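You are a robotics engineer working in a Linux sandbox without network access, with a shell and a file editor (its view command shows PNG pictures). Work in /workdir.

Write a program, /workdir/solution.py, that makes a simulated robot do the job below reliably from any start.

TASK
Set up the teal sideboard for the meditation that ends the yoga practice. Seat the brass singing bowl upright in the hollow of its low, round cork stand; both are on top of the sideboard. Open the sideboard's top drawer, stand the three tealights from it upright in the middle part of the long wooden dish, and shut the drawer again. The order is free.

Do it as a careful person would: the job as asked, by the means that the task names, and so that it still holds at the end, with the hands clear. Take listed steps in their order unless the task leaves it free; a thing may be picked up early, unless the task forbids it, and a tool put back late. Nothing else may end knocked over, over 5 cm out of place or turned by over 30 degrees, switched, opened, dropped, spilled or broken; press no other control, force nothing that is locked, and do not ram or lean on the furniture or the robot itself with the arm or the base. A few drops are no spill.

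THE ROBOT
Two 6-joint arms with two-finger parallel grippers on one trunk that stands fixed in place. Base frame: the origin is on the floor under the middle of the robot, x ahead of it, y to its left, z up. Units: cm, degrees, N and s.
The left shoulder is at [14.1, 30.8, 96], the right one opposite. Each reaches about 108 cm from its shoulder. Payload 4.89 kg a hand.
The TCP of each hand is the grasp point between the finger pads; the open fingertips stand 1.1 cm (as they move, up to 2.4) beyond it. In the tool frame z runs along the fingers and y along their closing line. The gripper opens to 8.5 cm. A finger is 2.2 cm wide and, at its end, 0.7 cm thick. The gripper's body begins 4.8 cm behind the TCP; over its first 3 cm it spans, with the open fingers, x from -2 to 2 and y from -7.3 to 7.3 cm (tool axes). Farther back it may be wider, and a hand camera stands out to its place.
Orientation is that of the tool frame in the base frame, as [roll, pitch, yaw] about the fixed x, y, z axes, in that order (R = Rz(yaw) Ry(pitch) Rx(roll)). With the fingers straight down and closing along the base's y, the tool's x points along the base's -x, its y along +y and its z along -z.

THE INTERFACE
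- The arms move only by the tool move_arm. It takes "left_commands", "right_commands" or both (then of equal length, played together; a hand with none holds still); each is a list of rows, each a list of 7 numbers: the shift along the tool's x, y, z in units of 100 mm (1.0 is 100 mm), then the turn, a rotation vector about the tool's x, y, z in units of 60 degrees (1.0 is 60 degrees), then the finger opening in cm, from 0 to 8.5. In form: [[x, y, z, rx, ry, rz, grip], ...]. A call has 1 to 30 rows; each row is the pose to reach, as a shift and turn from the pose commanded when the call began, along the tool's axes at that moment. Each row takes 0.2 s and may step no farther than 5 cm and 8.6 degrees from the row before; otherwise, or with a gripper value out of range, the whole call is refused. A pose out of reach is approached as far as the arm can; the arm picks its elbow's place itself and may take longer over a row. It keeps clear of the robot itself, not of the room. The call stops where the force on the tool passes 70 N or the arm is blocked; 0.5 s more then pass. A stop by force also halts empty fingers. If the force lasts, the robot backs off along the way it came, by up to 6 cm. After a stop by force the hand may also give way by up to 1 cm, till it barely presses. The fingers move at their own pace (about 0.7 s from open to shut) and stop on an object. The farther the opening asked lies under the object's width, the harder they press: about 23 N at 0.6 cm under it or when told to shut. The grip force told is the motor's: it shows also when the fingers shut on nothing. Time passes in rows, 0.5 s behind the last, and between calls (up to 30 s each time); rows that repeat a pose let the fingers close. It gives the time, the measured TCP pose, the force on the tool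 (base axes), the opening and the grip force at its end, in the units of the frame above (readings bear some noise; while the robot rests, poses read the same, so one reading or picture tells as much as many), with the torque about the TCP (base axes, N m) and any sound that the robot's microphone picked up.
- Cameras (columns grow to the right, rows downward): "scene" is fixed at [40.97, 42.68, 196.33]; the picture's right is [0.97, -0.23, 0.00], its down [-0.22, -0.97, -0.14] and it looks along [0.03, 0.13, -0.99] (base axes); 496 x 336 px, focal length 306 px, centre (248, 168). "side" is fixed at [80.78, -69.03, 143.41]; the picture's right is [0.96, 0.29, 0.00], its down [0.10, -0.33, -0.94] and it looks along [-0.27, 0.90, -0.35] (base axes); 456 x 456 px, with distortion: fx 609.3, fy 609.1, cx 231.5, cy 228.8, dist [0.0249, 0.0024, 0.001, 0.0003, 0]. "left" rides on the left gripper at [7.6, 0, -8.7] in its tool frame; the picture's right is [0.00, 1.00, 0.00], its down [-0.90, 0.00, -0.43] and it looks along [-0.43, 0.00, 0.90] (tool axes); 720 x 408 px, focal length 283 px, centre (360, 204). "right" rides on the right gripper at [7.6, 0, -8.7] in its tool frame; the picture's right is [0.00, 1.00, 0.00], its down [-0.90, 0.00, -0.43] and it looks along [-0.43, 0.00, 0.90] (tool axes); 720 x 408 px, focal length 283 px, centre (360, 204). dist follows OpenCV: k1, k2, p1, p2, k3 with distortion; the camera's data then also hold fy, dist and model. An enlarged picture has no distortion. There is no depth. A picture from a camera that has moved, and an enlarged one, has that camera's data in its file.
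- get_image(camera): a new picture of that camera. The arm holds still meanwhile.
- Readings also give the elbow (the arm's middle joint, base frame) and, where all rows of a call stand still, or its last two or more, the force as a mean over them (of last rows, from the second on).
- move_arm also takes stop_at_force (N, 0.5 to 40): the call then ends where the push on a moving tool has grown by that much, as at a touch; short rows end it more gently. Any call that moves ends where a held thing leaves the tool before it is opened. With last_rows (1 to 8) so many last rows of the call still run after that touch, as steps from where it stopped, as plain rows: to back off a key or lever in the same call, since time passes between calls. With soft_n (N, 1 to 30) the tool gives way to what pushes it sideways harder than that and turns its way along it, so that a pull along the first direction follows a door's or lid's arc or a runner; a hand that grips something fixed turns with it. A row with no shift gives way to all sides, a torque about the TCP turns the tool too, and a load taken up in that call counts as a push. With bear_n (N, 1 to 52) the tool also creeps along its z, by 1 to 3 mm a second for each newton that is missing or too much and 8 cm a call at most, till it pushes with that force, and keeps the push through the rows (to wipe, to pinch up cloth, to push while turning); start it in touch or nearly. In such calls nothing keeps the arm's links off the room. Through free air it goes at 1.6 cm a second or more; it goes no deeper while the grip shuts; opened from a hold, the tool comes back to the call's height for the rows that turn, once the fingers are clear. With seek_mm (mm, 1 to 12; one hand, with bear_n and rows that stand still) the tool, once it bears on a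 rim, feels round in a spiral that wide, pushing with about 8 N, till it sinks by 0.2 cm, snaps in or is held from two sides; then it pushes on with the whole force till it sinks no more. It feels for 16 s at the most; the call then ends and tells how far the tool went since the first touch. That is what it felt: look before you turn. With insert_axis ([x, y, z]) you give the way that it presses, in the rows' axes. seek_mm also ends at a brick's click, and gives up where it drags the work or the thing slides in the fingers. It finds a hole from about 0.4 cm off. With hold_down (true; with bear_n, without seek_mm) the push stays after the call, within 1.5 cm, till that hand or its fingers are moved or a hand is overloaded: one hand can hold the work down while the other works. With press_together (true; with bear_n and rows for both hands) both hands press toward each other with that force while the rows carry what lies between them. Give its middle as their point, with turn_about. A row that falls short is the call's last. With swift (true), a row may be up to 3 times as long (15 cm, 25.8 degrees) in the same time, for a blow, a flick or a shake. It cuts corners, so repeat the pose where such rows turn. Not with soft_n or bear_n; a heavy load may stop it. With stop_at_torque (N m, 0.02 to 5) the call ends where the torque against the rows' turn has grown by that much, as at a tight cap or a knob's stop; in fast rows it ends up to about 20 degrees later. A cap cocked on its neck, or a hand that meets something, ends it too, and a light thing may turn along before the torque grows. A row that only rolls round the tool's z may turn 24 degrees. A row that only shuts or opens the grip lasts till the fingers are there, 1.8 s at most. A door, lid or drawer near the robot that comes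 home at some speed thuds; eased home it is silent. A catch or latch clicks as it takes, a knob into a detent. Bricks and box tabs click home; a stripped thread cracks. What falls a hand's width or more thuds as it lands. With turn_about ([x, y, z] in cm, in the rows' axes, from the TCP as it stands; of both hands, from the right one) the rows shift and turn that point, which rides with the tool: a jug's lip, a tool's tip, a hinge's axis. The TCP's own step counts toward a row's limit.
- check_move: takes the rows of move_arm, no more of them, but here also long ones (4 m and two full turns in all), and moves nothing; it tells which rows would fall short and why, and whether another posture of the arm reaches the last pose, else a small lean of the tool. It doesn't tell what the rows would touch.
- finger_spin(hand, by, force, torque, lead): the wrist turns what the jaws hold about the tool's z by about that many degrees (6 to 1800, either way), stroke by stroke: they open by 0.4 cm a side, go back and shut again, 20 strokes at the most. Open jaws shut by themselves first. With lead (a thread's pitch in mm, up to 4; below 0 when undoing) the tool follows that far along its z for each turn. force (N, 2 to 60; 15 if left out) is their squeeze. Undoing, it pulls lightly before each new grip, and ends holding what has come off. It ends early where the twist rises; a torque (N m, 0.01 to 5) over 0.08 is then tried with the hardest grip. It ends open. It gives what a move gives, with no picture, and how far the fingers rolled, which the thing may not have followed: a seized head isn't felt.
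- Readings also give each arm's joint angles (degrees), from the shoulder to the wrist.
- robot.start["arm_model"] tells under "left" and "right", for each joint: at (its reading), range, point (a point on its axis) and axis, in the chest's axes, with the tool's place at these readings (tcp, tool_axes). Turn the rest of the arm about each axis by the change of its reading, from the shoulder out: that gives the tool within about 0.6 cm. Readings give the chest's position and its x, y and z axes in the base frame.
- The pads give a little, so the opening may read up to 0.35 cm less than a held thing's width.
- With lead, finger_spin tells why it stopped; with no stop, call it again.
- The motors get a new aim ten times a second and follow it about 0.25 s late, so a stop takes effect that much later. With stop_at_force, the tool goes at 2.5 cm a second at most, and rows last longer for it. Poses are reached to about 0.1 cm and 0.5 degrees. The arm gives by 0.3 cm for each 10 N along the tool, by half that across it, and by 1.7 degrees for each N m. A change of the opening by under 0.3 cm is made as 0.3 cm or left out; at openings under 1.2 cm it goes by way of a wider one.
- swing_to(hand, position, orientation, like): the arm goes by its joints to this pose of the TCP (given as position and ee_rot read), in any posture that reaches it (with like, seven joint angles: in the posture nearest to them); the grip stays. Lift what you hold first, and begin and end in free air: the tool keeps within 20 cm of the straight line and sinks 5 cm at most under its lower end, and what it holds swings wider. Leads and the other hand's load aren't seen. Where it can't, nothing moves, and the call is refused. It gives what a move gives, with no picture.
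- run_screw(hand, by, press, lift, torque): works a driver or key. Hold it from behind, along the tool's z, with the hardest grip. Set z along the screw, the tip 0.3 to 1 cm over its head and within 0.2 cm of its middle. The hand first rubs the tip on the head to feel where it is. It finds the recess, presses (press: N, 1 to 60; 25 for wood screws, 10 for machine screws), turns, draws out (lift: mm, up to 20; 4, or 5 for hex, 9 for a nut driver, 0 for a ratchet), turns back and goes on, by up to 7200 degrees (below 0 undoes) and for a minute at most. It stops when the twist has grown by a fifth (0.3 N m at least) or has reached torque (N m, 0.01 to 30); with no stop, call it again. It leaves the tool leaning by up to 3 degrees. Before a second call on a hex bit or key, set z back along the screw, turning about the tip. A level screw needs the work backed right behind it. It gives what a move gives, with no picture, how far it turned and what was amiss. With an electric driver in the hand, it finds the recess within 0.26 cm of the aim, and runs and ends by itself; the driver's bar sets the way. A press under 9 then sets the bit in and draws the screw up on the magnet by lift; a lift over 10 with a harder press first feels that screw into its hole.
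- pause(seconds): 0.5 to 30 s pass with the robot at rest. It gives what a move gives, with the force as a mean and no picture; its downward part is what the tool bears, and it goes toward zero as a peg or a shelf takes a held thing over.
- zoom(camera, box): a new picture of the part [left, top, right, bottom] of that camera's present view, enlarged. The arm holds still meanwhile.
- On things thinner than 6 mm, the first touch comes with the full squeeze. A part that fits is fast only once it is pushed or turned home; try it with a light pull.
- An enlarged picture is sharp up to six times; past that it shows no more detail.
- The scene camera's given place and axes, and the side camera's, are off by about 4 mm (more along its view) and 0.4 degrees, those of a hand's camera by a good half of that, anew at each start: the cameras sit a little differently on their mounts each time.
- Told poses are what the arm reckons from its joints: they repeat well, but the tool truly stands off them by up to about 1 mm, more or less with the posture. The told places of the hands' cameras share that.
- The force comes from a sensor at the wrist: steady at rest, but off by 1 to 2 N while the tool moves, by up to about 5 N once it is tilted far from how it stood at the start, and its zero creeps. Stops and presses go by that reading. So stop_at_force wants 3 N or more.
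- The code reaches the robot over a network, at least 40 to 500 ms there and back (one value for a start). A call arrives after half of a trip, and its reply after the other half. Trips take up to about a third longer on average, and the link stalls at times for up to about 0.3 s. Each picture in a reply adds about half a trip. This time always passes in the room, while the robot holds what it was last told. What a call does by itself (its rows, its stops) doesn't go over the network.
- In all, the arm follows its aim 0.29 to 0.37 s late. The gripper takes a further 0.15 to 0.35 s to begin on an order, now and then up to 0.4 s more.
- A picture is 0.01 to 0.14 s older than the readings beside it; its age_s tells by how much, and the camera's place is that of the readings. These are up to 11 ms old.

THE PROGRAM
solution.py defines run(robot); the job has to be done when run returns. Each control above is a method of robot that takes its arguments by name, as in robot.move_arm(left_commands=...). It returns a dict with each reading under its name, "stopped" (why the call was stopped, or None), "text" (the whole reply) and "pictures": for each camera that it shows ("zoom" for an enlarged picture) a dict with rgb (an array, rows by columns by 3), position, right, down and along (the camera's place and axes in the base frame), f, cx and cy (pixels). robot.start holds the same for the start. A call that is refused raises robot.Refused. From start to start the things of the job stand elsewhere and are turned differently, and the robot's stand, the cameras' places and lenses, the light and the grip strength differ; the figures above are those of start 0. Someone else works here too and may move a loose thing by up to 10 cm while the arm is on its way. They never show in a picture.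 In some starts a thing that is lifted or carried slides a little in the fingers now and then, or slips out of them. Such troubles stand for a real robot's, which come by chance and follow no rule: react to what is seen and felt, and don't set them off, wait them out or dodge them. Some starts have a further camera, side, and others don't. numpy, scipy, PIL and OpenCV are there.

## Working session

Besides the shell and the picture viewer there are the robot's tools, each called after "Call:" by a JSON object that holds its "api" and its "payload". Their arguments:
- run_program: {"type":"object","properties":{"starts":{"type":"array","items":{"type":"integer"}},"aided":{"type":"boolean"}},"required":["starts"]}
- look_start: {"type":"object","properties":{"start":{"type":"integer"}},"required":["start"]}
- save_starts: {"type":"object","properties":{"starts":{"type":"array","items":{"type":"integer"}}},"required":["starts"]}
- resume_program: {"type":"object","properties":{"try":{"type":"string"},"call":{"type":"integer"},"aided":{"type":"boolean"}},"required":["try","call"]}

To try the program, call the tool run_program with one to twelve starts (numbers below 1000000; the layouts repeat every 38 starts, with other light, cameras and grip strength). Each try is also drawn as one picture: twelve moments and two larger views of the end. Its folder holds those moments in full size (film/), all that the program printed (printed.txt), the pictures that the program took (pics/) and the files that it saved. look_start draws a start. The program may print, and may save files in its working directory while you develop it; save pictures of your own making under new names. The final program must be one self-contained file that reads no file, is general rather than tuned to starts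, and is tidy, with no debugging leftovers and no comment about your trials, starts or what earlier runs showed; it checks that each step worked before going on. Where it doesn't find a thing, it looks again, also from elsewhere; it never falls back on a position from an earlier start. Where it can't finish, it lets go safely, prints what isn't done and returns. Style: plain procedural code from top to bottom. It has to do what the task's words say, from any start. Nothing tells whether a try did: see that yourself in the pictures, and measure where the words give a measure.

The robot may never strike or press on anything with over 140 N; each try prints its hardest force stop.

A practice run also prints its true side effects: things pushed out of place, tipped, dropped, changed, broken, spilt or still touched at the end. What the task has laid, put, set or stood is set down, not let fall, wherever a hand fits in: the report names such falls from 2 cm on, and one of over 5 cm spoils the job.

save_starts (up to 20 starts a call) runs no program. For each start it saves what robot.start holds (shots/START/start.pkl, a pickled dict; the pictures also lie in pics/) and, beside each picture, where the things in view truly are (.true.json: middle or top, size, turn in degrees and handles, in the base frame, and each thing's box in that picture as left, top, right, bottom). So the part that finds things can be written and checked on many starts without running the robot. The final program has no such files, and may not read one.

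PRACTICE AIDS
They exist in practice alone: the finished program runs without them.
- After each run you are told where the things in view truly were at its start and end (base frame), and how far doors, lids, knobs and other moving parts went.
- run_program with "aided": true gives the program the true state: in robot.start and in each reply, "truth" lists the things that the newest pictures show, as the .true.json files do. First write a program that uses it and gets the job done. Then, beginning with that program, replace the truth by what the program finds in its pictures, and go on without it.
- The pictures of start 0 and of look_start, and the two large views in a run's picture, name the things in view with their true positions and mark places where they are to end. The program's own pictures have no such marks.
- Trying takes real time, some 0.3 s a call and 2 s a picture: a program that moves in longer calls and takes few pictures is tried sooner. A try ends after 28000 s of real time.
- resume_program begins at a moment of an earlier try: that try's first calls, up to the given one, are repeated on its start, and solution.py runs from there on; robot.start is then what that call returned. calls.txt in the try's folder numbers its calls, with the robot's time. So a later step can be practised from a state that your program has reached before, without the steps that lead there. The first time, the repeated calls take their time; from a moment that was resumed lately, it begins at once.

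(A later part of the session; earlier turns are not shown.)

Call:
{"api": "run_program", "payload": {"starts": [304,305,306,307,308,309,310,311,312,313,335,336], "aided": true}}

```text
start 304: the program ran to its end; ended at 407 s after 170 calls; force stops 0; side effects: none; picture: runs/033_start304/film.png
truly, at the start (base frame, cm): singing bowl middle [44.5, 81.3, 94.7], turned -45.0 degrees; bowl ring top [67.7, 75.8, 91.3], turned 18.0 degrees; top drawer of the sideboard middle [69.4, 48.2, 78.3], slid to 0.0 (shut 0.0, open 24.0); long dish top [62.0, 55.6, 91.3], turned -45.0 degrees; long wooden dish middle [62.0, 55.6, 93.0], turned -45.0 degrees; lace runner middle [65.1, 40.7, 90.5], its own corners [[23.6, 75.9, 90.6], [99.7, -0.8, 90.6], [106.0, 4.9, 90.6], [29.9, 81.5, 90.6]], 100% lying open
truly, at the end (base frame, cm): singing bowl middle [65.1, 73.0, 95.7], turned -44.0 degrees; bowl ring top [65.0, 73.0, 91.3], turned 18.0 degrees; top drawer of the sideboard middle [69.4, 48.2, 78.3], slid to -0.0 (shut 0.0, open 24.0); tealight middle [66.2, 51.5, 92.1], turned -74.0 degrees; long dish top [62.0, 55.6, 91.3], turned -45.0 degrees; tealight middle [57.5, 59.7, 92.1], turned 55.0 degrees; tealight middle [61.9, 55.6, 92.1], turned 90.0 degrees; long wooden dish middle [62.0, 55.6, 93.0], turned -45.0 degrees
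truly, parts that move: top drawer of the sideboard slides from 0 (shut) to 240 (open) mm: 0 at the start, 0 to 240 on the way, -0 at the end; second drawer of the sideboard slides from 0 (shut) to 240 (open) mm: 0 at the start, 0 to 0 on the way, 0 at the end; middle drawer of the sideboard slides from 0 (shut) to 240 (open) mm: 0 at the start, 0 to 0 on the way, 0 at the end; left glass door of the sideboard turns from 0 (shut) to 105 (open) degrees: 0 at the start, 0 to 0 on the way, 0 at the end; right glass door of the sideboard turns from 0 (shut) to 105 (open) degrees: 0 at the start, 0 to 0 on the way, 0 at the end

start 305: the program ran to its end; ended at 420 s after 162 calls; force stops 0; side effects: none; picture: runs/033_start305/film.png
truly, at the start (base frame, cm): singing bowl middle [79.0, 26.0, 94.7], turned -90.0 degrees; bowl ring top [88.8, 8.2, 91.3], turned 111.0 degrees; top drawer of the sideboard middle [73.1, -15.0, 78.3], slid to 0.0 (shut 0.0, open 24.0); long dish top [73.2, -4.5, 91.3], turned -90.0 degrees; lace runner middle [64.8, -17.3, 90.5], its own corners [[60.4, 36.9, 90.6], [59.9, -71.0, 90.6], [68.4, -71.5, 90.6], [68.8, 36.5, 90.6]], 100% lying open; round white shell middle [72.0, -39.8, 99.9], turned -165.0 degrees; candle glass middle [76.2, -29.2, 98.0], turned -90.0 degrees; pale blue candle middle [76.2, -29.2, 96.6], turned -90.0 degrees
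truly, at the end (base frame, cm): singing bowl middle [86.8, 7.9, 95.7], turned -84.0 degrees; bowl ring top [86.8, 7.9, 91.3], turned 110.0 degrees; top drawer of the sideboard middle [73.1, -15.0, 78.3], slid to 0.0 (shut 0.0, open 24.0); tealight middle [73.0, -10.6, 92.1], turned 30.0 degrees; long dish top [73.2, -4.5, 91.3], turned -90.0 degrees; tealight middle [73.0, 1.4, 92.1], turned 27.0 degrees; tealight middle [73.1, -4.7, 92.1], turned 33.0 degrees; white conch shell middle [72.7, -60.3, 96.8], turned -145.0 degrees; carved stopper middle [85.0, 75.0, 102.1], turned -90.0 degrees; ink flower tile middle [76.6, 44.5, 98.7], turned -122.0 degrees; cork lid middle [87.5, 46.0, 126.6], turned -90.0 degrees; round white shell middle [72.0, -39.8, 99.9], turned -165.0 degrees; blue speckled glass ball middle [87.5, 46.0, 133.9], turned -90.0 degrees
truly, parts that move: top drawer of the sideboard slides from 0 (shut) to 240 (open) mm: 0 at the start, 0 to 240 on the way, 0 at the end; second drawer of the sideboard slides from 0 (shut) to 240 (open) mm: 0 at the start, 0 to 0 on the way, 0 at the end; middle drawer of the sideboard slides from 0 (shut) to 240 (open) mm: 0 at the start, 0 to 0 on the way, 0 at the end; left glass door of the sideboard turns from 0 (shut) to 105 (open) degrees: 0 at the start, 0 to 0 on the way, 0 at the end; right glass door of the sideboard turns from 0 (shut) to 105 (open) degrees: 0 at the start, 0 to 0 on the way, 0 at the end

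start 306: the program ran to its end; ended at 425 s after 171 calls; force stops 0; side effects: none; picture: runs/033_start306/film.png
truly, at the start (base frame, cm): singing bowl middle [88.0, 32.3, 94.7], turned -2.0 degrees; bowl ring top [96.3, 12.1, 91.3], turned -115.0 degrees; top drawer of the sideboard middle [78.1, -10.0, 78.3], slid to 0.0 (shut 0.0, open 24.0); long dish top [78.2, 0.5, 91.3], turned -90.0 degrees; round white shell middle [77.0, -34.8, 99.9], turned -165.0 degrees; lace runner middle [69.8, -12.3, 90.5], its own corners [[65.4, 41.9, 90.6], [64.9, -66.0, 90.6], [73.4, -66.5, 90.6], [73.8, 41.5, 90.6]], 100% lying open; candle glass middle [81.2, -24.2, 98.0], turned -90.0 degrees; pale blue candle middle [81.2, -24.2, 96.6], turned -90.0 degrees; small wooden plinth middle [77.5, -34.2, 93.6], turned -100.0 degrees; long wooden dish middle [78.2, 0.5, 93.0], turned -90.0 degrees
truly, at the end (base frame, cm): singing bowl middle [91.8, 12.0, 95.6], turned 3.0 degrees; bowl ring top [91.8, 12.0, 91.3], turned -116.0 degrees; top drawer of the sideboard middle [78.1, -10.0, 78.3], slid to 0.0 (shut 0.0, open 24.0); tealight middle [78.1, 6.5, 92.1], turned 126.0 degrees; long dish top [78.2, 0.5, 91.3], turned -90.0 degrees; tealight middle [78.1, -5.4, 92.1], turned 60.0 degrees; tealight middle [78.0, 0.7, 92.1], turned 120.0 degrees; white conch shell middle [77.7, -55.3, 96.8], turned -145.0 degrees; ink flower tile middle [81.6, 49.5, 98.7], turned -122.0 degrees
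truly, parts that move: top drawer of the sideboard slides from 0 (shut) to 240 (open) mm: 0 at the start, 0 to 240 on the way, 0 at the end; second drawer of the sideboard slides from 0 (shut) to 240 (open) mm: 0 at the start, 0 to 0 on the way, 0 at the end; middle drawer of the sideboard slides from 0 (shut) to 240 (open) mm: 0 at the start, 0 to 0 on the way, 0 at the end; left glass door of the sideboard turns from 0 (shut) to 105 (open) degrees: 0 at the start, 0 to 0 on the way, 0 at the end; right glass door of the sideboard turns from 0 (shut) to 105 (open) degrees: 0 at the start, 0 to 0 on the way, 0 at the end

start 307: the program ran to its end; ended at 509 s after 215 calls; force stops 0; side effects: none; picture: runs/033_start307/film.png
truly, at the start (base frame, cm): singing bowl middle [92.4, 30.1, 94.7], turned -11.0 degrees; bowl ring top [94.1, 9.4, 91.3], turned 61.0 degrees; top drawer of the sideboard middle [78.1, -10.0, 78.3], slid to 0.0 (shut 0.0, open 24.0); long dish top [78.2, 0.5, 91.3], turned -90.0 degrees; lace runner middle [69.8, -12.3, 90.5], its own corners [[65.4, 41.9, 90.6], [64.9, -66.0, 90.6], [73.4, -66.5, 90.6], [73.8, 41.5, 90.6]], 100% lying open; round white shell middle [77.0, -34.8, 99.9], turned -165.0 degrees; candle glass middle [81.2, -24.2, 98.0], turned -90.0 degrees; pale blue candle middle [81.2, -24.2, 96.6], turned -90.0 degrees; small wooden plinth middle [77.5, -34.2, 93.6], turned -100.0 degrees; long wooden dish middle [78.2, 0.5, 93.0], turned -90.0 degrees
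truly, at the end (base frame, cm): singing bowl middle [91.9, 9.3, 95.6], turned -9.0 degrees; bowl ring top [91.9, 9.3, 91.3], turned 60.0 degrees; top drawer of the sideboard middle [78.1, -10.0, 78.3], slid to 0.0 (shut 0.0, open 24.0); tealight middle [78.3, 0.6, 92.1], turned -100.0 degrees; long dish top [78.2, 0.5, 91.3], turned -90.0 degrees; tealight middle [78.0, -5.5, 92.1], turned -116.0 degrees; tealight middle [78.4, 6.5, 92.1], turned 33.0 degrees; white conch shell middle [77.7, -55.3, 96.8], turned -145.0 degrees
truly, parts that move: top drawer of the sideboard slides from 0 (shut) to 240 (open) mm: 0 at the start, 0 to 240 on the way, 0 at the end; second drawer of the sideboard slides from 0 (shut) to 240 (open) mm: 0 at the start, 0 to 0 on the way, 0 at the end; middle drawer of the sideboard slides from 0 (shut) to 240 (open) mm: 0 at the start, 0 to 0 on the way, 0 at the end; left glass door of the sideboard turns from 0 (shut) to 105 (open) degrees: 0 at the start, 0 to 0 on the way, 0 at the end
Setback: the right arm was stopped: stopped in row 10 (right hand): the held thing left the tool; the commanded pose is now the measured one.

start 308: the program ran to its end; ended at 469 s after 176 calls; force stops 0; side effects: none; picture: runs/033_start308/film.png
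truly, at the start (base frame, cm): singing bowl middle [91.4, 31.0, 94.7], turned 98.0 degrees; bowl ring top [93.2, 11.4, 91.3], turned 155.0 degrees; top drawer of the sideboard middle [78.1, -10.0, 78.3], slid to 0.0 (shut 0.0, open 24.0); long dish top [78.2, 0.5, 91.3], turned -90.0 degrees; round white shell middle [77.0, -34.8, 99.9], turned -165.0 degrees; lace runner middle [69.8, -12.3, 90.5], its own corners [[65.4, 41.9, 90.6], [64.9, -66.0, 90.6], [73.4, -66.5, 90.6], [73.8, 41.5, 90.6]], 100% lying open; small wooden plinth middle [77.5, -34.2, 93.6], turned -100.0 degrees; candle glass middle [81.2, -24.2, 98.0], turned -90.0 degrees; pale blue candle middle [81.2, -24.2, 96.6], turned -90.0 degrees
truly, at the end (base frame, cm): singing bowl middle [92.1, 11.3, 95.6], turned 106.0 degrees; bowl ring top [92.1, 11.3, 91.3], turned 155.0 degrees; top drawer of the sideboard middle [78.1, -10.0, 78.3], slid to 0.0 (shut 0.0, open 24.0); tealight middle [78.1, 0.7, 92.1], turned -117.0 degrees; long dish top [78.2, 0.5, 91.3], turned -90.0 degrees; tealight middle [77.9, -5.5, 92.1], turned -3.0 degrees; tealight middle [78.1, 6.6, 92.1], turned 114.0 degrees; white conch shell middle [77.7, -55.3, 96.8], turned -145.0 degrees; ink flower tile middle [81.6, 49.5, 98.7], turned -122.0 degrees
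truly, parts that move: top drawer of the sideboard slides from 0 (shut) to 240 (open) mm: 0 at the start, 0 to 240 on the way, 0 at the end; second drawer of the sideboard slides from 0 (shut) to 240 (open) mm: 0 at the start, 0 to 0 on the way, 0 at the end; middle drawer of the sideboard slides from 0 (shut) to 240 (open) mm: 0 at the start, 0 to 0 on the way, 0 at the end; right glass door of the sideboard turns from 0 (shut) to 105 (open) degrees: 0 at the start, 0 to 0 on the way, 0 at the end; left glass door of the sideboard turns from 0 (shut) to 105 (open) degrees: 0 at the start, 0 to 0 on the way, 0 at the end

start 309: the program ran to its end; ended at 401 s after 165 calls; force stops 0; side effects: none; picture: runs/033_start309/film.png
truly, at the start (base frame, cm): singing bowl middle [91.8, 31.2, 94.7], turned 177.0 degrees; bowl ring top [93.1, 12.0, 91.3], turned -132.0 degrees; top drawer of the sideboard middle [78.1, -10.0, 78.3], slid to 0.0 (shut 0.0, open 24.0); long dish top [78.2, 0.5, 91.3], turned -90.0 degrees; lace runner middle [69.8, -12.3, 90.5], its own corners [[65.4, 42.0, 90.6], [64.9, -66.0, 90.6], [73.4, -66.5, 90.6], [73.8, 41.5, 90.6]], 100% lying open; round white shell middle [77.0, -34.8, 99.9], turned -165.0 degrees
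truly, at the end (base frame, cm): singing bowl middle [92.0, 11.8, 95.6], turned -178.0 degrees; bowl ring top [92.0, 11.8, 91.3], turned -131.0 degrees; top drawer of the sideboard middle [78.1, -10.0, 78.3], slid to 0.0 (shut 0.0, open 24.0); tealight middle [78.0, 0.5, 92.1], turned 151.0 degrees; long dish top [78.2, 0.5, 91.3], turned -90.0 degrees; tealight middle [78.0, -5.4, 92.1], turned -89.0 degrees; tealight middle [78.1, 6.6, 92.1], turned 9.0 degrees; white conch shell middle [77.7, -55.3, 96.8], turned -145.0 degrees; ink flower tile middle [81.6, 49.5, 98.7], turned -122.0 degrees
truly, parts that move: top drawer of the sideboard slides from 0 (shut) to 240 (open) mm: 0 at the start, 0 to 240 on the way, 0 at the end; second drawer of the sideboard slides from 0 (shut) to 240 (open) mm: 0 at the start, 0 to 0 on the way, 0 at the end; middle drawer of the sideboard slides from 0 (shut) to 240 (open) mm: 0 at the start, 0 to 0 on the way, 0 at the end; right glass door of the sideboard turns from 0 (shut) to 105 (open) degrees: 0 at the start, 0 to 0 on the way, 0 at the end; left glass door of the sideboard turns from 0 (shut) to 105 (open) degrees: 0 at the start, 0 to 0 on the way, 0 at the end

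start 310: the program ran to its end; ended at 443 s after 163 calls; force stops 0; side effects: none; picture: runs/033_start310/film.png
truly, at the start (base frame, cm): singing bowl middle [87.1, 29.6, 94.7], turned 103.0 degrees; bowl ring top [89.2, 6.0, 91.3], turned 40.0 degrees; top drawer of the sideboard middle [73.1, -10.0, 78.3], slid to 0.0 (shut 0.0, open 24.0); long dish top [73.2, 0.5, 91.3], turned -90.0 degrees; round white shell middle [72.0, -34.8, 99.9], turned -165.0 degrees; lace runner middle [64.8, -12.3, 90.5], its own corners [[60.4, 41.9, 90.6], [59.9, -66.0, 90.6], [68.4, -66.5, 90.6], [68.8, 41.5, 90.6]], 100% lying open; candle glass middle [76.2, -24.2, 98.0], turned -90.0 degrees; pale blue candle middle [76.2, -24.2, 96.6], turned -90.0 degrees; small wooden plinth middle [72.5, -34.2, 93.6], turned -100.0 degrees; sailboat picture in the dark frame middle [88.5, -42.0, 107.8], turned -97.0 degrees; long wooden dish middle [73.2, 0.5, 93.0], turned -90.0 degrees; white conch shell middle [72.7, -55.3, 96.8], turned -145.0 degrees
truly, at the end (base frame, cm): singing bowl middle [87.1, 5.9, 95.6], turned 107.0 degrees; bowl ring top [87.1, 5.9, 91.3], turned 40.0 degrees; top drawer of the sideboard middle [73.1, -10.0, 78.3], slid to 0.0 (shut 0.0, open 24.0); tealight middle [73.0, -5.6, 92.1], turned 152.0 degrees; long dish top [73.2, 0.5, 91.3], turned -90.0 degrees; tealight middle [73.1, 6.4, 92.1], turned 172.0 degrees; tealight middle [73.1, 0.4, 92.1], turned -52.0 degrees; white conch shell middle [72.7, -55.3, 96.8], turned -145.0 degrees; ink flower tile middle [76.6, 49.5, 98.7], turned -122.0 degrees; cork lid middle [87.5, 51.0, 126.6], turned -90.0 degrees; blue speckled glass ball middle [87.5, 51.0, 133.9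], turned -90.0 degrees; carved stopper middle [85.0, 80.0, 102.1], turned -90.0 degrees
truly, parts that move: top drawer of the sideboard slides from 0 (shut) to 240 (open) mm: 0 at the start, 0 to 240 on the way, 0 at the end; second drawer of the sideboard slides from 0 (shut) to 240 (open) mm: 0 at the start, 0 to 0 on the way, 0 at the end; middle drawer of the sideboard slides from 0 (shut) to 240 (open) mm: 0 at the start, 0 to 0 on the way, 0 at the end; left glass door of the sideboard turns from 0 (shut) to 105 (open) degrees: 0 at the start, 0 to 0 on the way, 0 at the end; right glass door of the sideboard turns from 0 (shut) to 105 (open) degrees: 0 at the start, 0 to 0 on the way, 0 at the end

start 311: the program ran to its end; ended at 370 s after 153 calls; force stops 0; side effects: none; picture: runs/033_start311/film.png
truly, at the start (base frame, cm): singing bowl middle [79.0, 26.0, 94.7], turned -90.0 degrees; bowl ring top [87.5, 7.9, 91.3], turned 34.0 degrees; top drawer of the sideboard middle [73.1, -15.0, 78.3], slid to 0.0 (shut 0.0, open 24.0); long dish top [73.2, -4.5, 91.3], turned -90.0 degrees; lace runner middle [64.8, -17.3, 90.5], its own corners [[60.4, 36.9, 90.6], [59.9, -71.0, 90.6], [68.4, -71.5, 90.6], [68.8, 36.5, 90.6]], 100% lying open; round white shell middle [72.0, -39.8, 99.9], turned -165.0 degrees; candle glass middle [76.2, -29.2, 98.0], turned -90.0 degrees; pale blue candle middle [76.2, -29.2, 96.6], turned -90.0 degrees; small wooden plinth middle [72.5, -39.2, 93.6], turned -100.0 degrees; long wooden dish middle [73.2, -4.5, 93.0], turned -90.0 degrees; sailboat picture in the dark frame middle [88.5, -47.0, 107.8], turned -97.0 degrees
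truly, at the end (base frame, cm): singing bowl middle [87.0, 7.8, 95.6], turned -84.0 degrees; bowl ring top [87.0, 7.8, 91.3], turned 35.0 degrees; top drawer of the sideboard middle [73.1, -15.0, 78.3], slid to -0.0 (shut 0.0, open 24.0); tealight middle [73.1, -10.6, 92.1], turned 35.0 degrees; long dish top [73.2, -4.5, 91.3], turned -90.0 degrees; tealight middle [73.0, 1.4, 92.1], turned -34.0 degrees; tealight middle [73.0, -4.5, 92.1], turned 127.0 degrees; white conch shell middle [72.7, -60.3, 96.8], turned -145.0 degrees; ink flower tile middle [76.6, 44.5, 98.7], turned -122.0 degrees; cork lid middle [87.5, 46.0, 126.6], turned -90.0 degrees; round white shell middle [72.0, -39.8, 99.9], turned -165.0 degrees
truly, parts that move: top drawer of the sideboard slides from 0 (shut) to 240 (open) mm: 0 at the start, 0 to 240 on the way, -0 at the end; second drawer of the sideboard slides from 0 (shut) to 240 (open) mm: 0 at the start, 0 to 0 on the way, 0 at the end; middle drawer of the sideboard slides from 0 (shut) to 240 (open) mm: 0 at the start, 0 to 0 on the way, 0 at the end; left glass door of the sideboard turns from 0 (shut) to 105 (open) degrees: 0 at the start, 0 to 0 on the way, 0 at the end; right glass door of the sideboard turns from 0 (shut) to 105 (open) degrees: 0 at the start, 0 to 0 on the way, 0 at the end

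start 312: the program ran to its end; ended at 460 s after 185 calls; force stops 0; side effects: none; picture: runs/033_start312/film.png
truly, at the start (base frame, cm): singing bowl middle [80.8, 25.8, 94.7], turned -175.0 degrees; bowl ring top [89.5, 7.2, 91.3], turned -39.0 degrees; top drawer of the sideboard middle [73.1, -15.0, 78.3], slid to 0.0 (shut 0.0, open 24.0); long dish top [73.2, -4.5, 91.3], turned -90.0 degrees; round white shell middle [72.0, -39.8, 99.9], turned -165.0 degrees; lace runner middle [64.8, -17.3, 90.5], its own corners [[60.4, 36.9, 90.6], [59.9, -71.0, 90.6], [68.4, -71.5, 90.6], [68.8, 36.5, 90.6]], 100% lying open; candle glass middle [76.2, -29.2, 98.0], turned -90.0 degrees; pale blue candle middle [76.2, -29.2, 96.6], turned -90.0 degrees; small wooden plinth middle [72.5, -39.2, 93.6], turned -100.0 degrees; ink flower tile middle [76.6, 44.5, 98.7], turned -122.0 degrees; long wooden dish middle [73.2, -4.5, 93.0], turned -90.0 degrees; sailboat picture in the dark frame middle [88.5, -47.0, 107.8], turned -97.0 degrees
truly, at the end (base frame, cm): singing bowl middle [86.7, 7.1, 95.6], turned -172.0 degrees; bowl ring top [86.7, 7.1, 91.3], turned -38.0 degrees; top drawer of the sideboard middle [73.1, -15.0, 78.3], slid to 0.0 (shut 0.0, open 24.0); tealight middle [73.1, 1.4, 92.1], turned 155.0 degrees; long dish top [73.2, -4.5, 91.3], turned -90.0 degrees; tealight middle [73.1, -10.6, 92.1], turned 117.0 degrees; tealight middle [73.2, -4.9, 92.1], turned -135.0 degrees; white conch shell middle [72.7, -60.3, 96.8], turned -145.0 degrees; carved stopper middle [85.0, 75.0, 102.1], turned -90.0 degrees; ink flower tile middle [76.6, 44.5, 98.7], turned -122.0 degrees; cork lid middle [87.5, 46.0, 126.6],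 turned -90.0 degrees; round white shell middle [72.0, -39.8, 99.9], turned -165.0 degrees
truly, parts that move: top drawer of the sideboard slides from 0 (shut) to 240 (open) mm: 0 at the start, 0 to 240 on the way, 0 at the end; second drawer of the sideboard slides from 0 (shut) to 240 (open) mm: 0 at the start, 0 to 0 on the way, 0 at the end; middle drawer of the sideboard slides from 0 (shut) to 240 (open) mm: 0 at the start, 0 to 0 on the way, 0 at the end; left glass door of the sideboard turns from 0 (shut) to 105 (open) degrees: 0 at the start, 0 to 0 on the way, 0 at the end; right glass door of the sideboard turns from 0 (shut) to 105 (open) degrees: 0 at the start, 0 to 0 on the way, 0 at the end

start 313: the program ran to its end; ended at 383 s after 161 calls; force stops 0; side effects: none; picture: runs/033_start313/film.png
truly, at the start (base frame, cm): singing bowl middle [89.1, 27.1, 94.7], turned 12.0 degrees; bowl ring top [90.9, -0.6, 91.3], turned 102.0 degrees; top drawer of the sideboard middle [73.1, -15.0, 78.3], slid to 0.0 (shut 0.0, open 24.0); long dish top [73.2, -4.5, 91.3], turned -90.0 degrees; round white shell middle [72.0, -39.8, 99.9], turned -165.0 degrees; lace runner middle [64.8, -17.3, 90.5], its own corners [[60.4, 37.0, 90.6], [59.9, -71.0, 90.6], [68.4, -71.5, 90.6], [68.8, 36.5, 90.6]], 100% lying open; candle glass middle [76.2, -29.2, 98.0], turned -90.0 degrees; pale blue candle middle [76.2, -29.2, 96.6], turned -90.0 degrees; small wooden plinth middle [72.5, -39.2, 93.6], turned -100.0 degrees; long wooden dish middle [73.2, -4.5, 93.0], turned -90.0 degrees; sailboat picture in the dark frame middle [88.5, -47.0, 107.8], turned -97.0 degrees
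truly, at the end (base frame, cm): singing bowl middle [86.8, -0.9, 95.7], turned 15.0 degrees; bowl ring top [86.9, -0.9, 91.3], turned 101.0 degrees; top drawer of the sideboard middle [73.1, -15.0, 78.3], slid to -0.0 (shut 0.0, open 24.0); tealight middle [73.1, 1.7, 92.1], turned -22.0 degrees; long dish top [73.2, -4.5, 91.3], turned -90.0 degrees; tealight middle [73.2, -10.3, 92.1], turned -170.0 degrees; tealight middle [73.2, -4.3, 92.1], turned -30.0 degrees; white conch shell middle [72.7, -60.3, 96.8], turned -145.0 degrees; carved stopper middle [85.0, 75.0, 102.1], turned -90.0 degrees; ink flower tile middle [76.6, 44.5, 98.7], turned -122.0 degrees; cork lid middle [87.5, 46.0, 126.6], turned -90.0 degrees; round white shell middle [72.0, -39.8, 99.9], turned -165.0 degrees; blue speckled glass ball middle [87.5, 46.0, 133.9], turned -90.0 degrees
truly, parts that move: top drawer of the sideboard slides from 0 (shut) to 240 (open) mm: 0 at the start, 0 to 240 on the way, -0 at the end; second drawer of the sideboard slides from 0 (shut) to 240 (open) mm: 0 at the start, 0 to 0 on the way, 0 at the end; middle drawer of the sideboard slides from 0 (shut) to 240 (open) mm: 0 at the start, 0 to 0 on the way, 0 at the end; left glass door of the sideboard turns from 0 (shut) to 105 (open) degrees: 0 at the start, 0 to 0 on the way, 0 at the end; right glass door of the sideboard turns from 0 (shut) to 105 (open) degrees: 0 at the start, 0 to 0 on the way, 0 at the end

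start 335: the program ran to its end; ended at 416 s after 177 calls; force stops 0; side effects: none; picture: runs/033_start335/film.png
truly, at the start (base frame, cm): singing bowl middle [44.5, 81.3, 94.7], turned -45.0 degrees; bowl ring top [64.6, 75.9, 91.3], turned 96.0 degrees; top drawer of the sideboard middle [69.4, 48.2, 78.3], slid to 0.0 (shut 0.0, open 24.0); long dish top [62.0, 55.6, 91.3], turned -45.0 degrees; long wooden dish middle [62.0, 55.6, 93.0], turned -45.0 degrees
truly, at the end (base frame, cm): singing bowl middle [63.0, 74.2, 95.7], turned -40.0 degrees; bowl ring top [63.0, 74.2, 91.3], turned 96.0 degrees; top drawer of the sideboard middle [69.4, 48.2, 78.3], slid to -0.0 (shut 0.0, open 24.0); tealight middle [57.7, 59.9, 92.1], turned -62.0 degrees; long dish top [62.0, 55.6, 91.3], turned -45.0 degrees; tealight middle [66.2, 51.4, 92.1], turned 1.0 degrees; tealight middle [62.2, 55.4, 92.1], turned 85.0 degrees; long wooden dish middle [62.0, 55.6, 93.0], turned -45.0 degrees
truly, parts that move: top drawer of the sideboard slides from 0 (shut) to 240 (open) mm: 0 at the start, 0 to 240 on the way, -0 at the end; second drawer of the sideboard slides from 0 (shut) to 240 (open) mm: 0 at the start, 0 to 0 on the way, 0 at the end; middle drawer of the sideboard slides from 0 (shut) to 240 (open) mm: 0 at the start, 0 to 0 on the way, 0 at the end; left glass door of the sideboard turns from 0 (shut) to 105 (open) degrees: 0 at the start, 0 to 0 on the way, 0 at the end; right glass door of the sideboard turns from 0 (shut) to 105 (open) degrees: 0 at the start, 0 to 0 on the way, 0 at the end

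start 336: the program ran to its end; ended at 421 s after 171 calls; force stops 0; side effects: none; picture: runs/033_start336/film.png
truly, at the start (base frame, cm): singing bowl middle [85.3, 21.8, 94.7], turned 87.0 degrees; bowl ring top [96.3, 2.7, 91.3], turned 141.0 degrees; top drawer of the sideboard middle [78.1, -20.0, 78.3], slid to 0.0 (shut 0.0, open 24.0); long dish top [78.2, -9.5, 91.3], turned -90.0 degrees; lace runner middle [69.8, -22.3, 90.5], its own corners [[65.4, 32.0, 90.6], [64.9, -76.0, 90.6], [73.4, -76.5, 90.6], [73.8, 31.5, 90.6]], 100% lying open; round white shell middle [77.0, -44.8, 99.9], turned -165.0 degrees; candle glass middle [81.2, -34.2, 98.0], turned -90.0 degrees; pale blue candle middle [81.2, -34.2, 96.6], turned -90.0 degrees; small wooden plinth middle [77.5, -44.2, 93.6], turned -100.0 degrees; long wooden dish middle [78.2, -9.5, 93.0], turned -90.0 degrees
truly, at the end (base frame, cm): singing bowl middle [92.1, 2.5, 95.7], turned 92.0 degrees; bowl ring top [92.1, 2.6, 91.3], turned 139.0 degrees; top drawer of the sideboard middle [78.1, -20.0, 78.3], slid to 0.0 (shut 0.0, open 24.0); tealight middle [78.2, -15.4, 92.1], turned -27.0 degrees; long dish top [78.2, -9.5, 91.3], turned -90.0 degrees; tealight middle [78.0, -3.4, 92.1], turned 24.0 degrees; tealight middle [78.0, -9.4, 92.1], turned 84.0 degrees; white conch shell middle [77.7, -65.3, 96.8], turned -145.0 degrees; round white shell middle [77.0, -44.8, 99.9], turned -165.0 degrees
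truly, parts that move: top drawer of the sideboard slides from 0 (shut) to 240 (open) mm: 0 at the start, 0 to 240 on the way, 0 at the end; second drawer of the sideboard slides from 0 (shut) to 240 (open) mm: 0 at the start, 0 to 0 on the way, 0 at the end; middle drawer of the sideboard slides from 0 (shut) to 240 (open) mm: 0 at the start, 0 to 0 on the way, 0 at the end; left glass door of the sideboard turns from 0 (shut) to 105 (open) degrees: 0 at the start, 0 to 0 on the way, 0 at the end; right glass door of the sideboard turns from 0 (shut) to 105 (open) degrees: 0 at the start, 0 to 0 on the way, 0 at the end
```

```bash
cd /workdir && ls && ls runs | tail -20 && wc -l src/*.py && cat tools/build.sh && cat runs/033_start307/printed.txt
```

```text
keep
old
pics
runs
shots
solution.py
src
start0
tools
trace.txt
view
032_start202
032_start203
032_start204
032_start205
032_start206
032_start207
032_start208
032_start209
033_start304
033_start305
033_start306
033_start307
033_start308
033_start309
033_start310
033_start311
033_start312
033_start313
033_start335
033_start336
   48 src/a_head.py
  214 src/b_geom.py
  128 src/c1_see.py
  151 src/c2_find.py
   54 src/d2_look.py
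  136 src/d_motion.py
  516 src/e_task.py
   28 src/x_drop.py
   57 src/x_log.py
    7 src/x_only_bowl.py
    3 src/x_p2.py
   15 src/x_probe.py
   36 src/x_truth.py
 1393 total
#!/bin/sh
# build.sh [extra files]: concatenates the sources
cd /workdir/src; cat a_head.py b_geom.py c1_see.py c2_find.py d_motion.py d2_look.py e_task.py "$@" > ../solution.py
Setback: the right arm was stopped: stopped in row 10 (right hand): the held thing left the tool; the commanded pose is now the measured one.
```

```bash
cd /workdir && grep -n -i -B8 -A25 "left the tool" runs/033_start307/trace.txt | cut -c1-220 | head -120
```

```text
40-   F lights [[52.62, -4.17, 76.05]] ERR [[0.12, 0.03]] true [([52.5, -4.2, 75.3], 0), ([47.0, -10.7, 75.3], 0)]
41-29 t 80.3 r 2 [52.63, -4.19, 79.46, 59.8, 0.2, -0.0] uv (-11.34, 5.85) F [0.6, 0.8, 0.3] w 5.0 {'stop_at_force': 5} 
42-30 t 83.5 r 12 [52.6, -4.18, 76.94, 60.1, -0.2, -0.1] uv (-11.37, 5.86) F [0.8, 0.8, 0.4] w 5.0 {'stop_at_force': 4} 
43-31 look light_near/take_light
44-   F lights [[52.61, -4.17, 76.05]] ERR [[0.11, 0.03]] true [([52.5, -4.2, 75.3], 0), ([47.0, -10.7, 75.3], 0)]
45-32 t 86.2 r 2 [52.6, -4.18, 76.95, 60.1, -0.2, -0.1] uv (-11.37, 5.86) F [0.9, 0.8, 0.5] w 3.76 {} 
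46-33 t 89.5 r 13 [52.62, -4.22, 100.02, 60.1, -0.2, -0.1] uv (-11.35, 5.82) F [0.5, 0.4, 0.4] w 3.76 {} 
47-34 t 92.7 r 12 [55.94, -10.07, 99.93, 0.4, -0.1, 0.3] uv (-8.03, -0.03) F [0.7, 0.5, 0.3] w 3.76 {} 
48:35 t 95.2 r 10 [77.66, -0.03, 103.91, -0.1, 0.1, -0.2] uv (13.69, 10.0) F [0.2, 1.0, 0.9] w 2.64 {} stopped in row 10 (right hand): the held thing left the tool; the commanded pose is now the measured one
49:## Setback: the right arm was stopped: stopped in row 10 (right hand): the held thing left the tool; the commanded pose is now the measured one.
50-36 t 96.8 r 2 [77.65, -0.03, 103.94, -0.1, -0.0, -0.2] uv (13.68, 10.0) F [0.2, 1.3, 0.3] w 4.76 {} 
51-37 t 98.5 r 5 [77.65, -0.02, 105.94, -0.1, 0.1, -0.2] uv (13.68, 10.01) F [0.2, 0.4, -0.7] w 4.76 {} 
52-38 t 101.3 r 10 [64.0, 0.37, 129.98, -0.1, 18.1, 0.1] uv (0.03, 10.41) F [2.5, 0.1, -0.2] w 8.52 {} 
53-39 look overview/stand_lights
54-   F dish [78.38, 0.32, 95.55, -89.64, 0.0, 0.0] ERR [0.18, 0.18, 0.36]
55-   F lights [] ERR [] true [([66.2, -2.9, 91.4], 0)]
56-40 t 103.5 r 5 [59.94, 0.33, 130.0, -0.1, 18.2, 0.1] uv (-4.03, 10.37) F [1.3, 0.9, 0.8] w 8.52 {} 
57-41 t 106.7 r 12 [51.9, -10.06, 100.05, 0.1, -25.3, 0.0] uv (-12.07, -0.02) F [-0.8, 0.6, -0.8] w 8.52 {} 
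58-42 look look_into_drawer/loose_lights
59-   F lights [[52.05, -19.34, 76.05], [47.21, -10.8, 76.05]] ERR [[0.15, -0.14], [0.21, -0.1]] true [([47.0, -10.7, 75.3], 0), ([51.9, -19.2, 75.3], 0)]
60-43 t 111.3 r 14 [52.22, -19.0, 100.01, 70.0, -15.0, 0.0] uv (-11.75, -8.96) F [-0.4, 1.1, 0.5] w 5.04 {} 
61-44 t 113.9 r 9 [52.17, -18.93, 87.16, 70.0, -15.0, 0.0] uv (-11.8, -8.89) F [0.0, 1.4, -0.5] w 5.04 {} 
62-45 t 117.3 r 12 [52.22, -18.91, 80.62, 70.0, -15.0, 0.0] uv (-11.75, -8.87) F [-0.5, 0.8, -0.1] w 5.04 {'stop_at_force': 5} 
63-46 look light_near/take_light
64-   F lights [[52.06, -19.12, 76.05]] ERR [[0.16, 0.08]] true [([47.0, -10.7, 75.3], 0), ([51.9, -19.2, 75.3], 0)]
65-47 t 118.7 r 2 [52.19, -18.73, 79.63, 70.0, -15.0, 0.0] uv (-11.78, -8.69) F [-0.6, 0.7, 0.0] w 5.04 {'stop_at_force': 5} 
66-48 t 121.7 r 11 [52.21, -18.65, 77.16, 70.0, -15.0, 0.0] uv (-11.76, -8.61) F [-0.1, 1.0, 0.6] w 5.04 {'stop_at_force': 4} 
67-49 look light_near/take_light
68-   F lights [[52.0, -19.18, 76.05]] ERR [[0.1, 0.02]] true [([47.0, -10.7, 75.3], 0), ([51.9, -19.2, 75.3], 0)]
69-50 t 124.4 r 2 [52.21, -18.65, 77.16, 70.0, -15.0, 0.0] uv (-11.76, -8.61) F [-0.2, 1.0, 0.4] w 3.8 {} 
70-51 t 127.7 r 13 [52.18, -18.67, 99.95, 70.0, -15.0, 0.0] uv (-11.79, -8.63) F [-0.2, 0.6, -0.3] w 3.8 {} 
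71-52 t 132.3 r 19 [55.96, -9.98, 99.99, -179.6, -15.1, 0.1] uv (-8.01, 0.06) F [1.4, 0.9, -1.0] w 3.8 {} 
72-53 t 135.1 r 10 [77.84, 0.29, 103.96, -179.6, -15.0, 0.2] uv (13.87, 10.32) F [1.5, 1.0, -0.7] w 3.8 {} 
73-54 look lower_into_dish/stand_one_light
74-   F dish [78.36, 0.57, 95.55, -90.25, 0.0, 0.0] ERR [-0.07, 0.16, -0.25]
```

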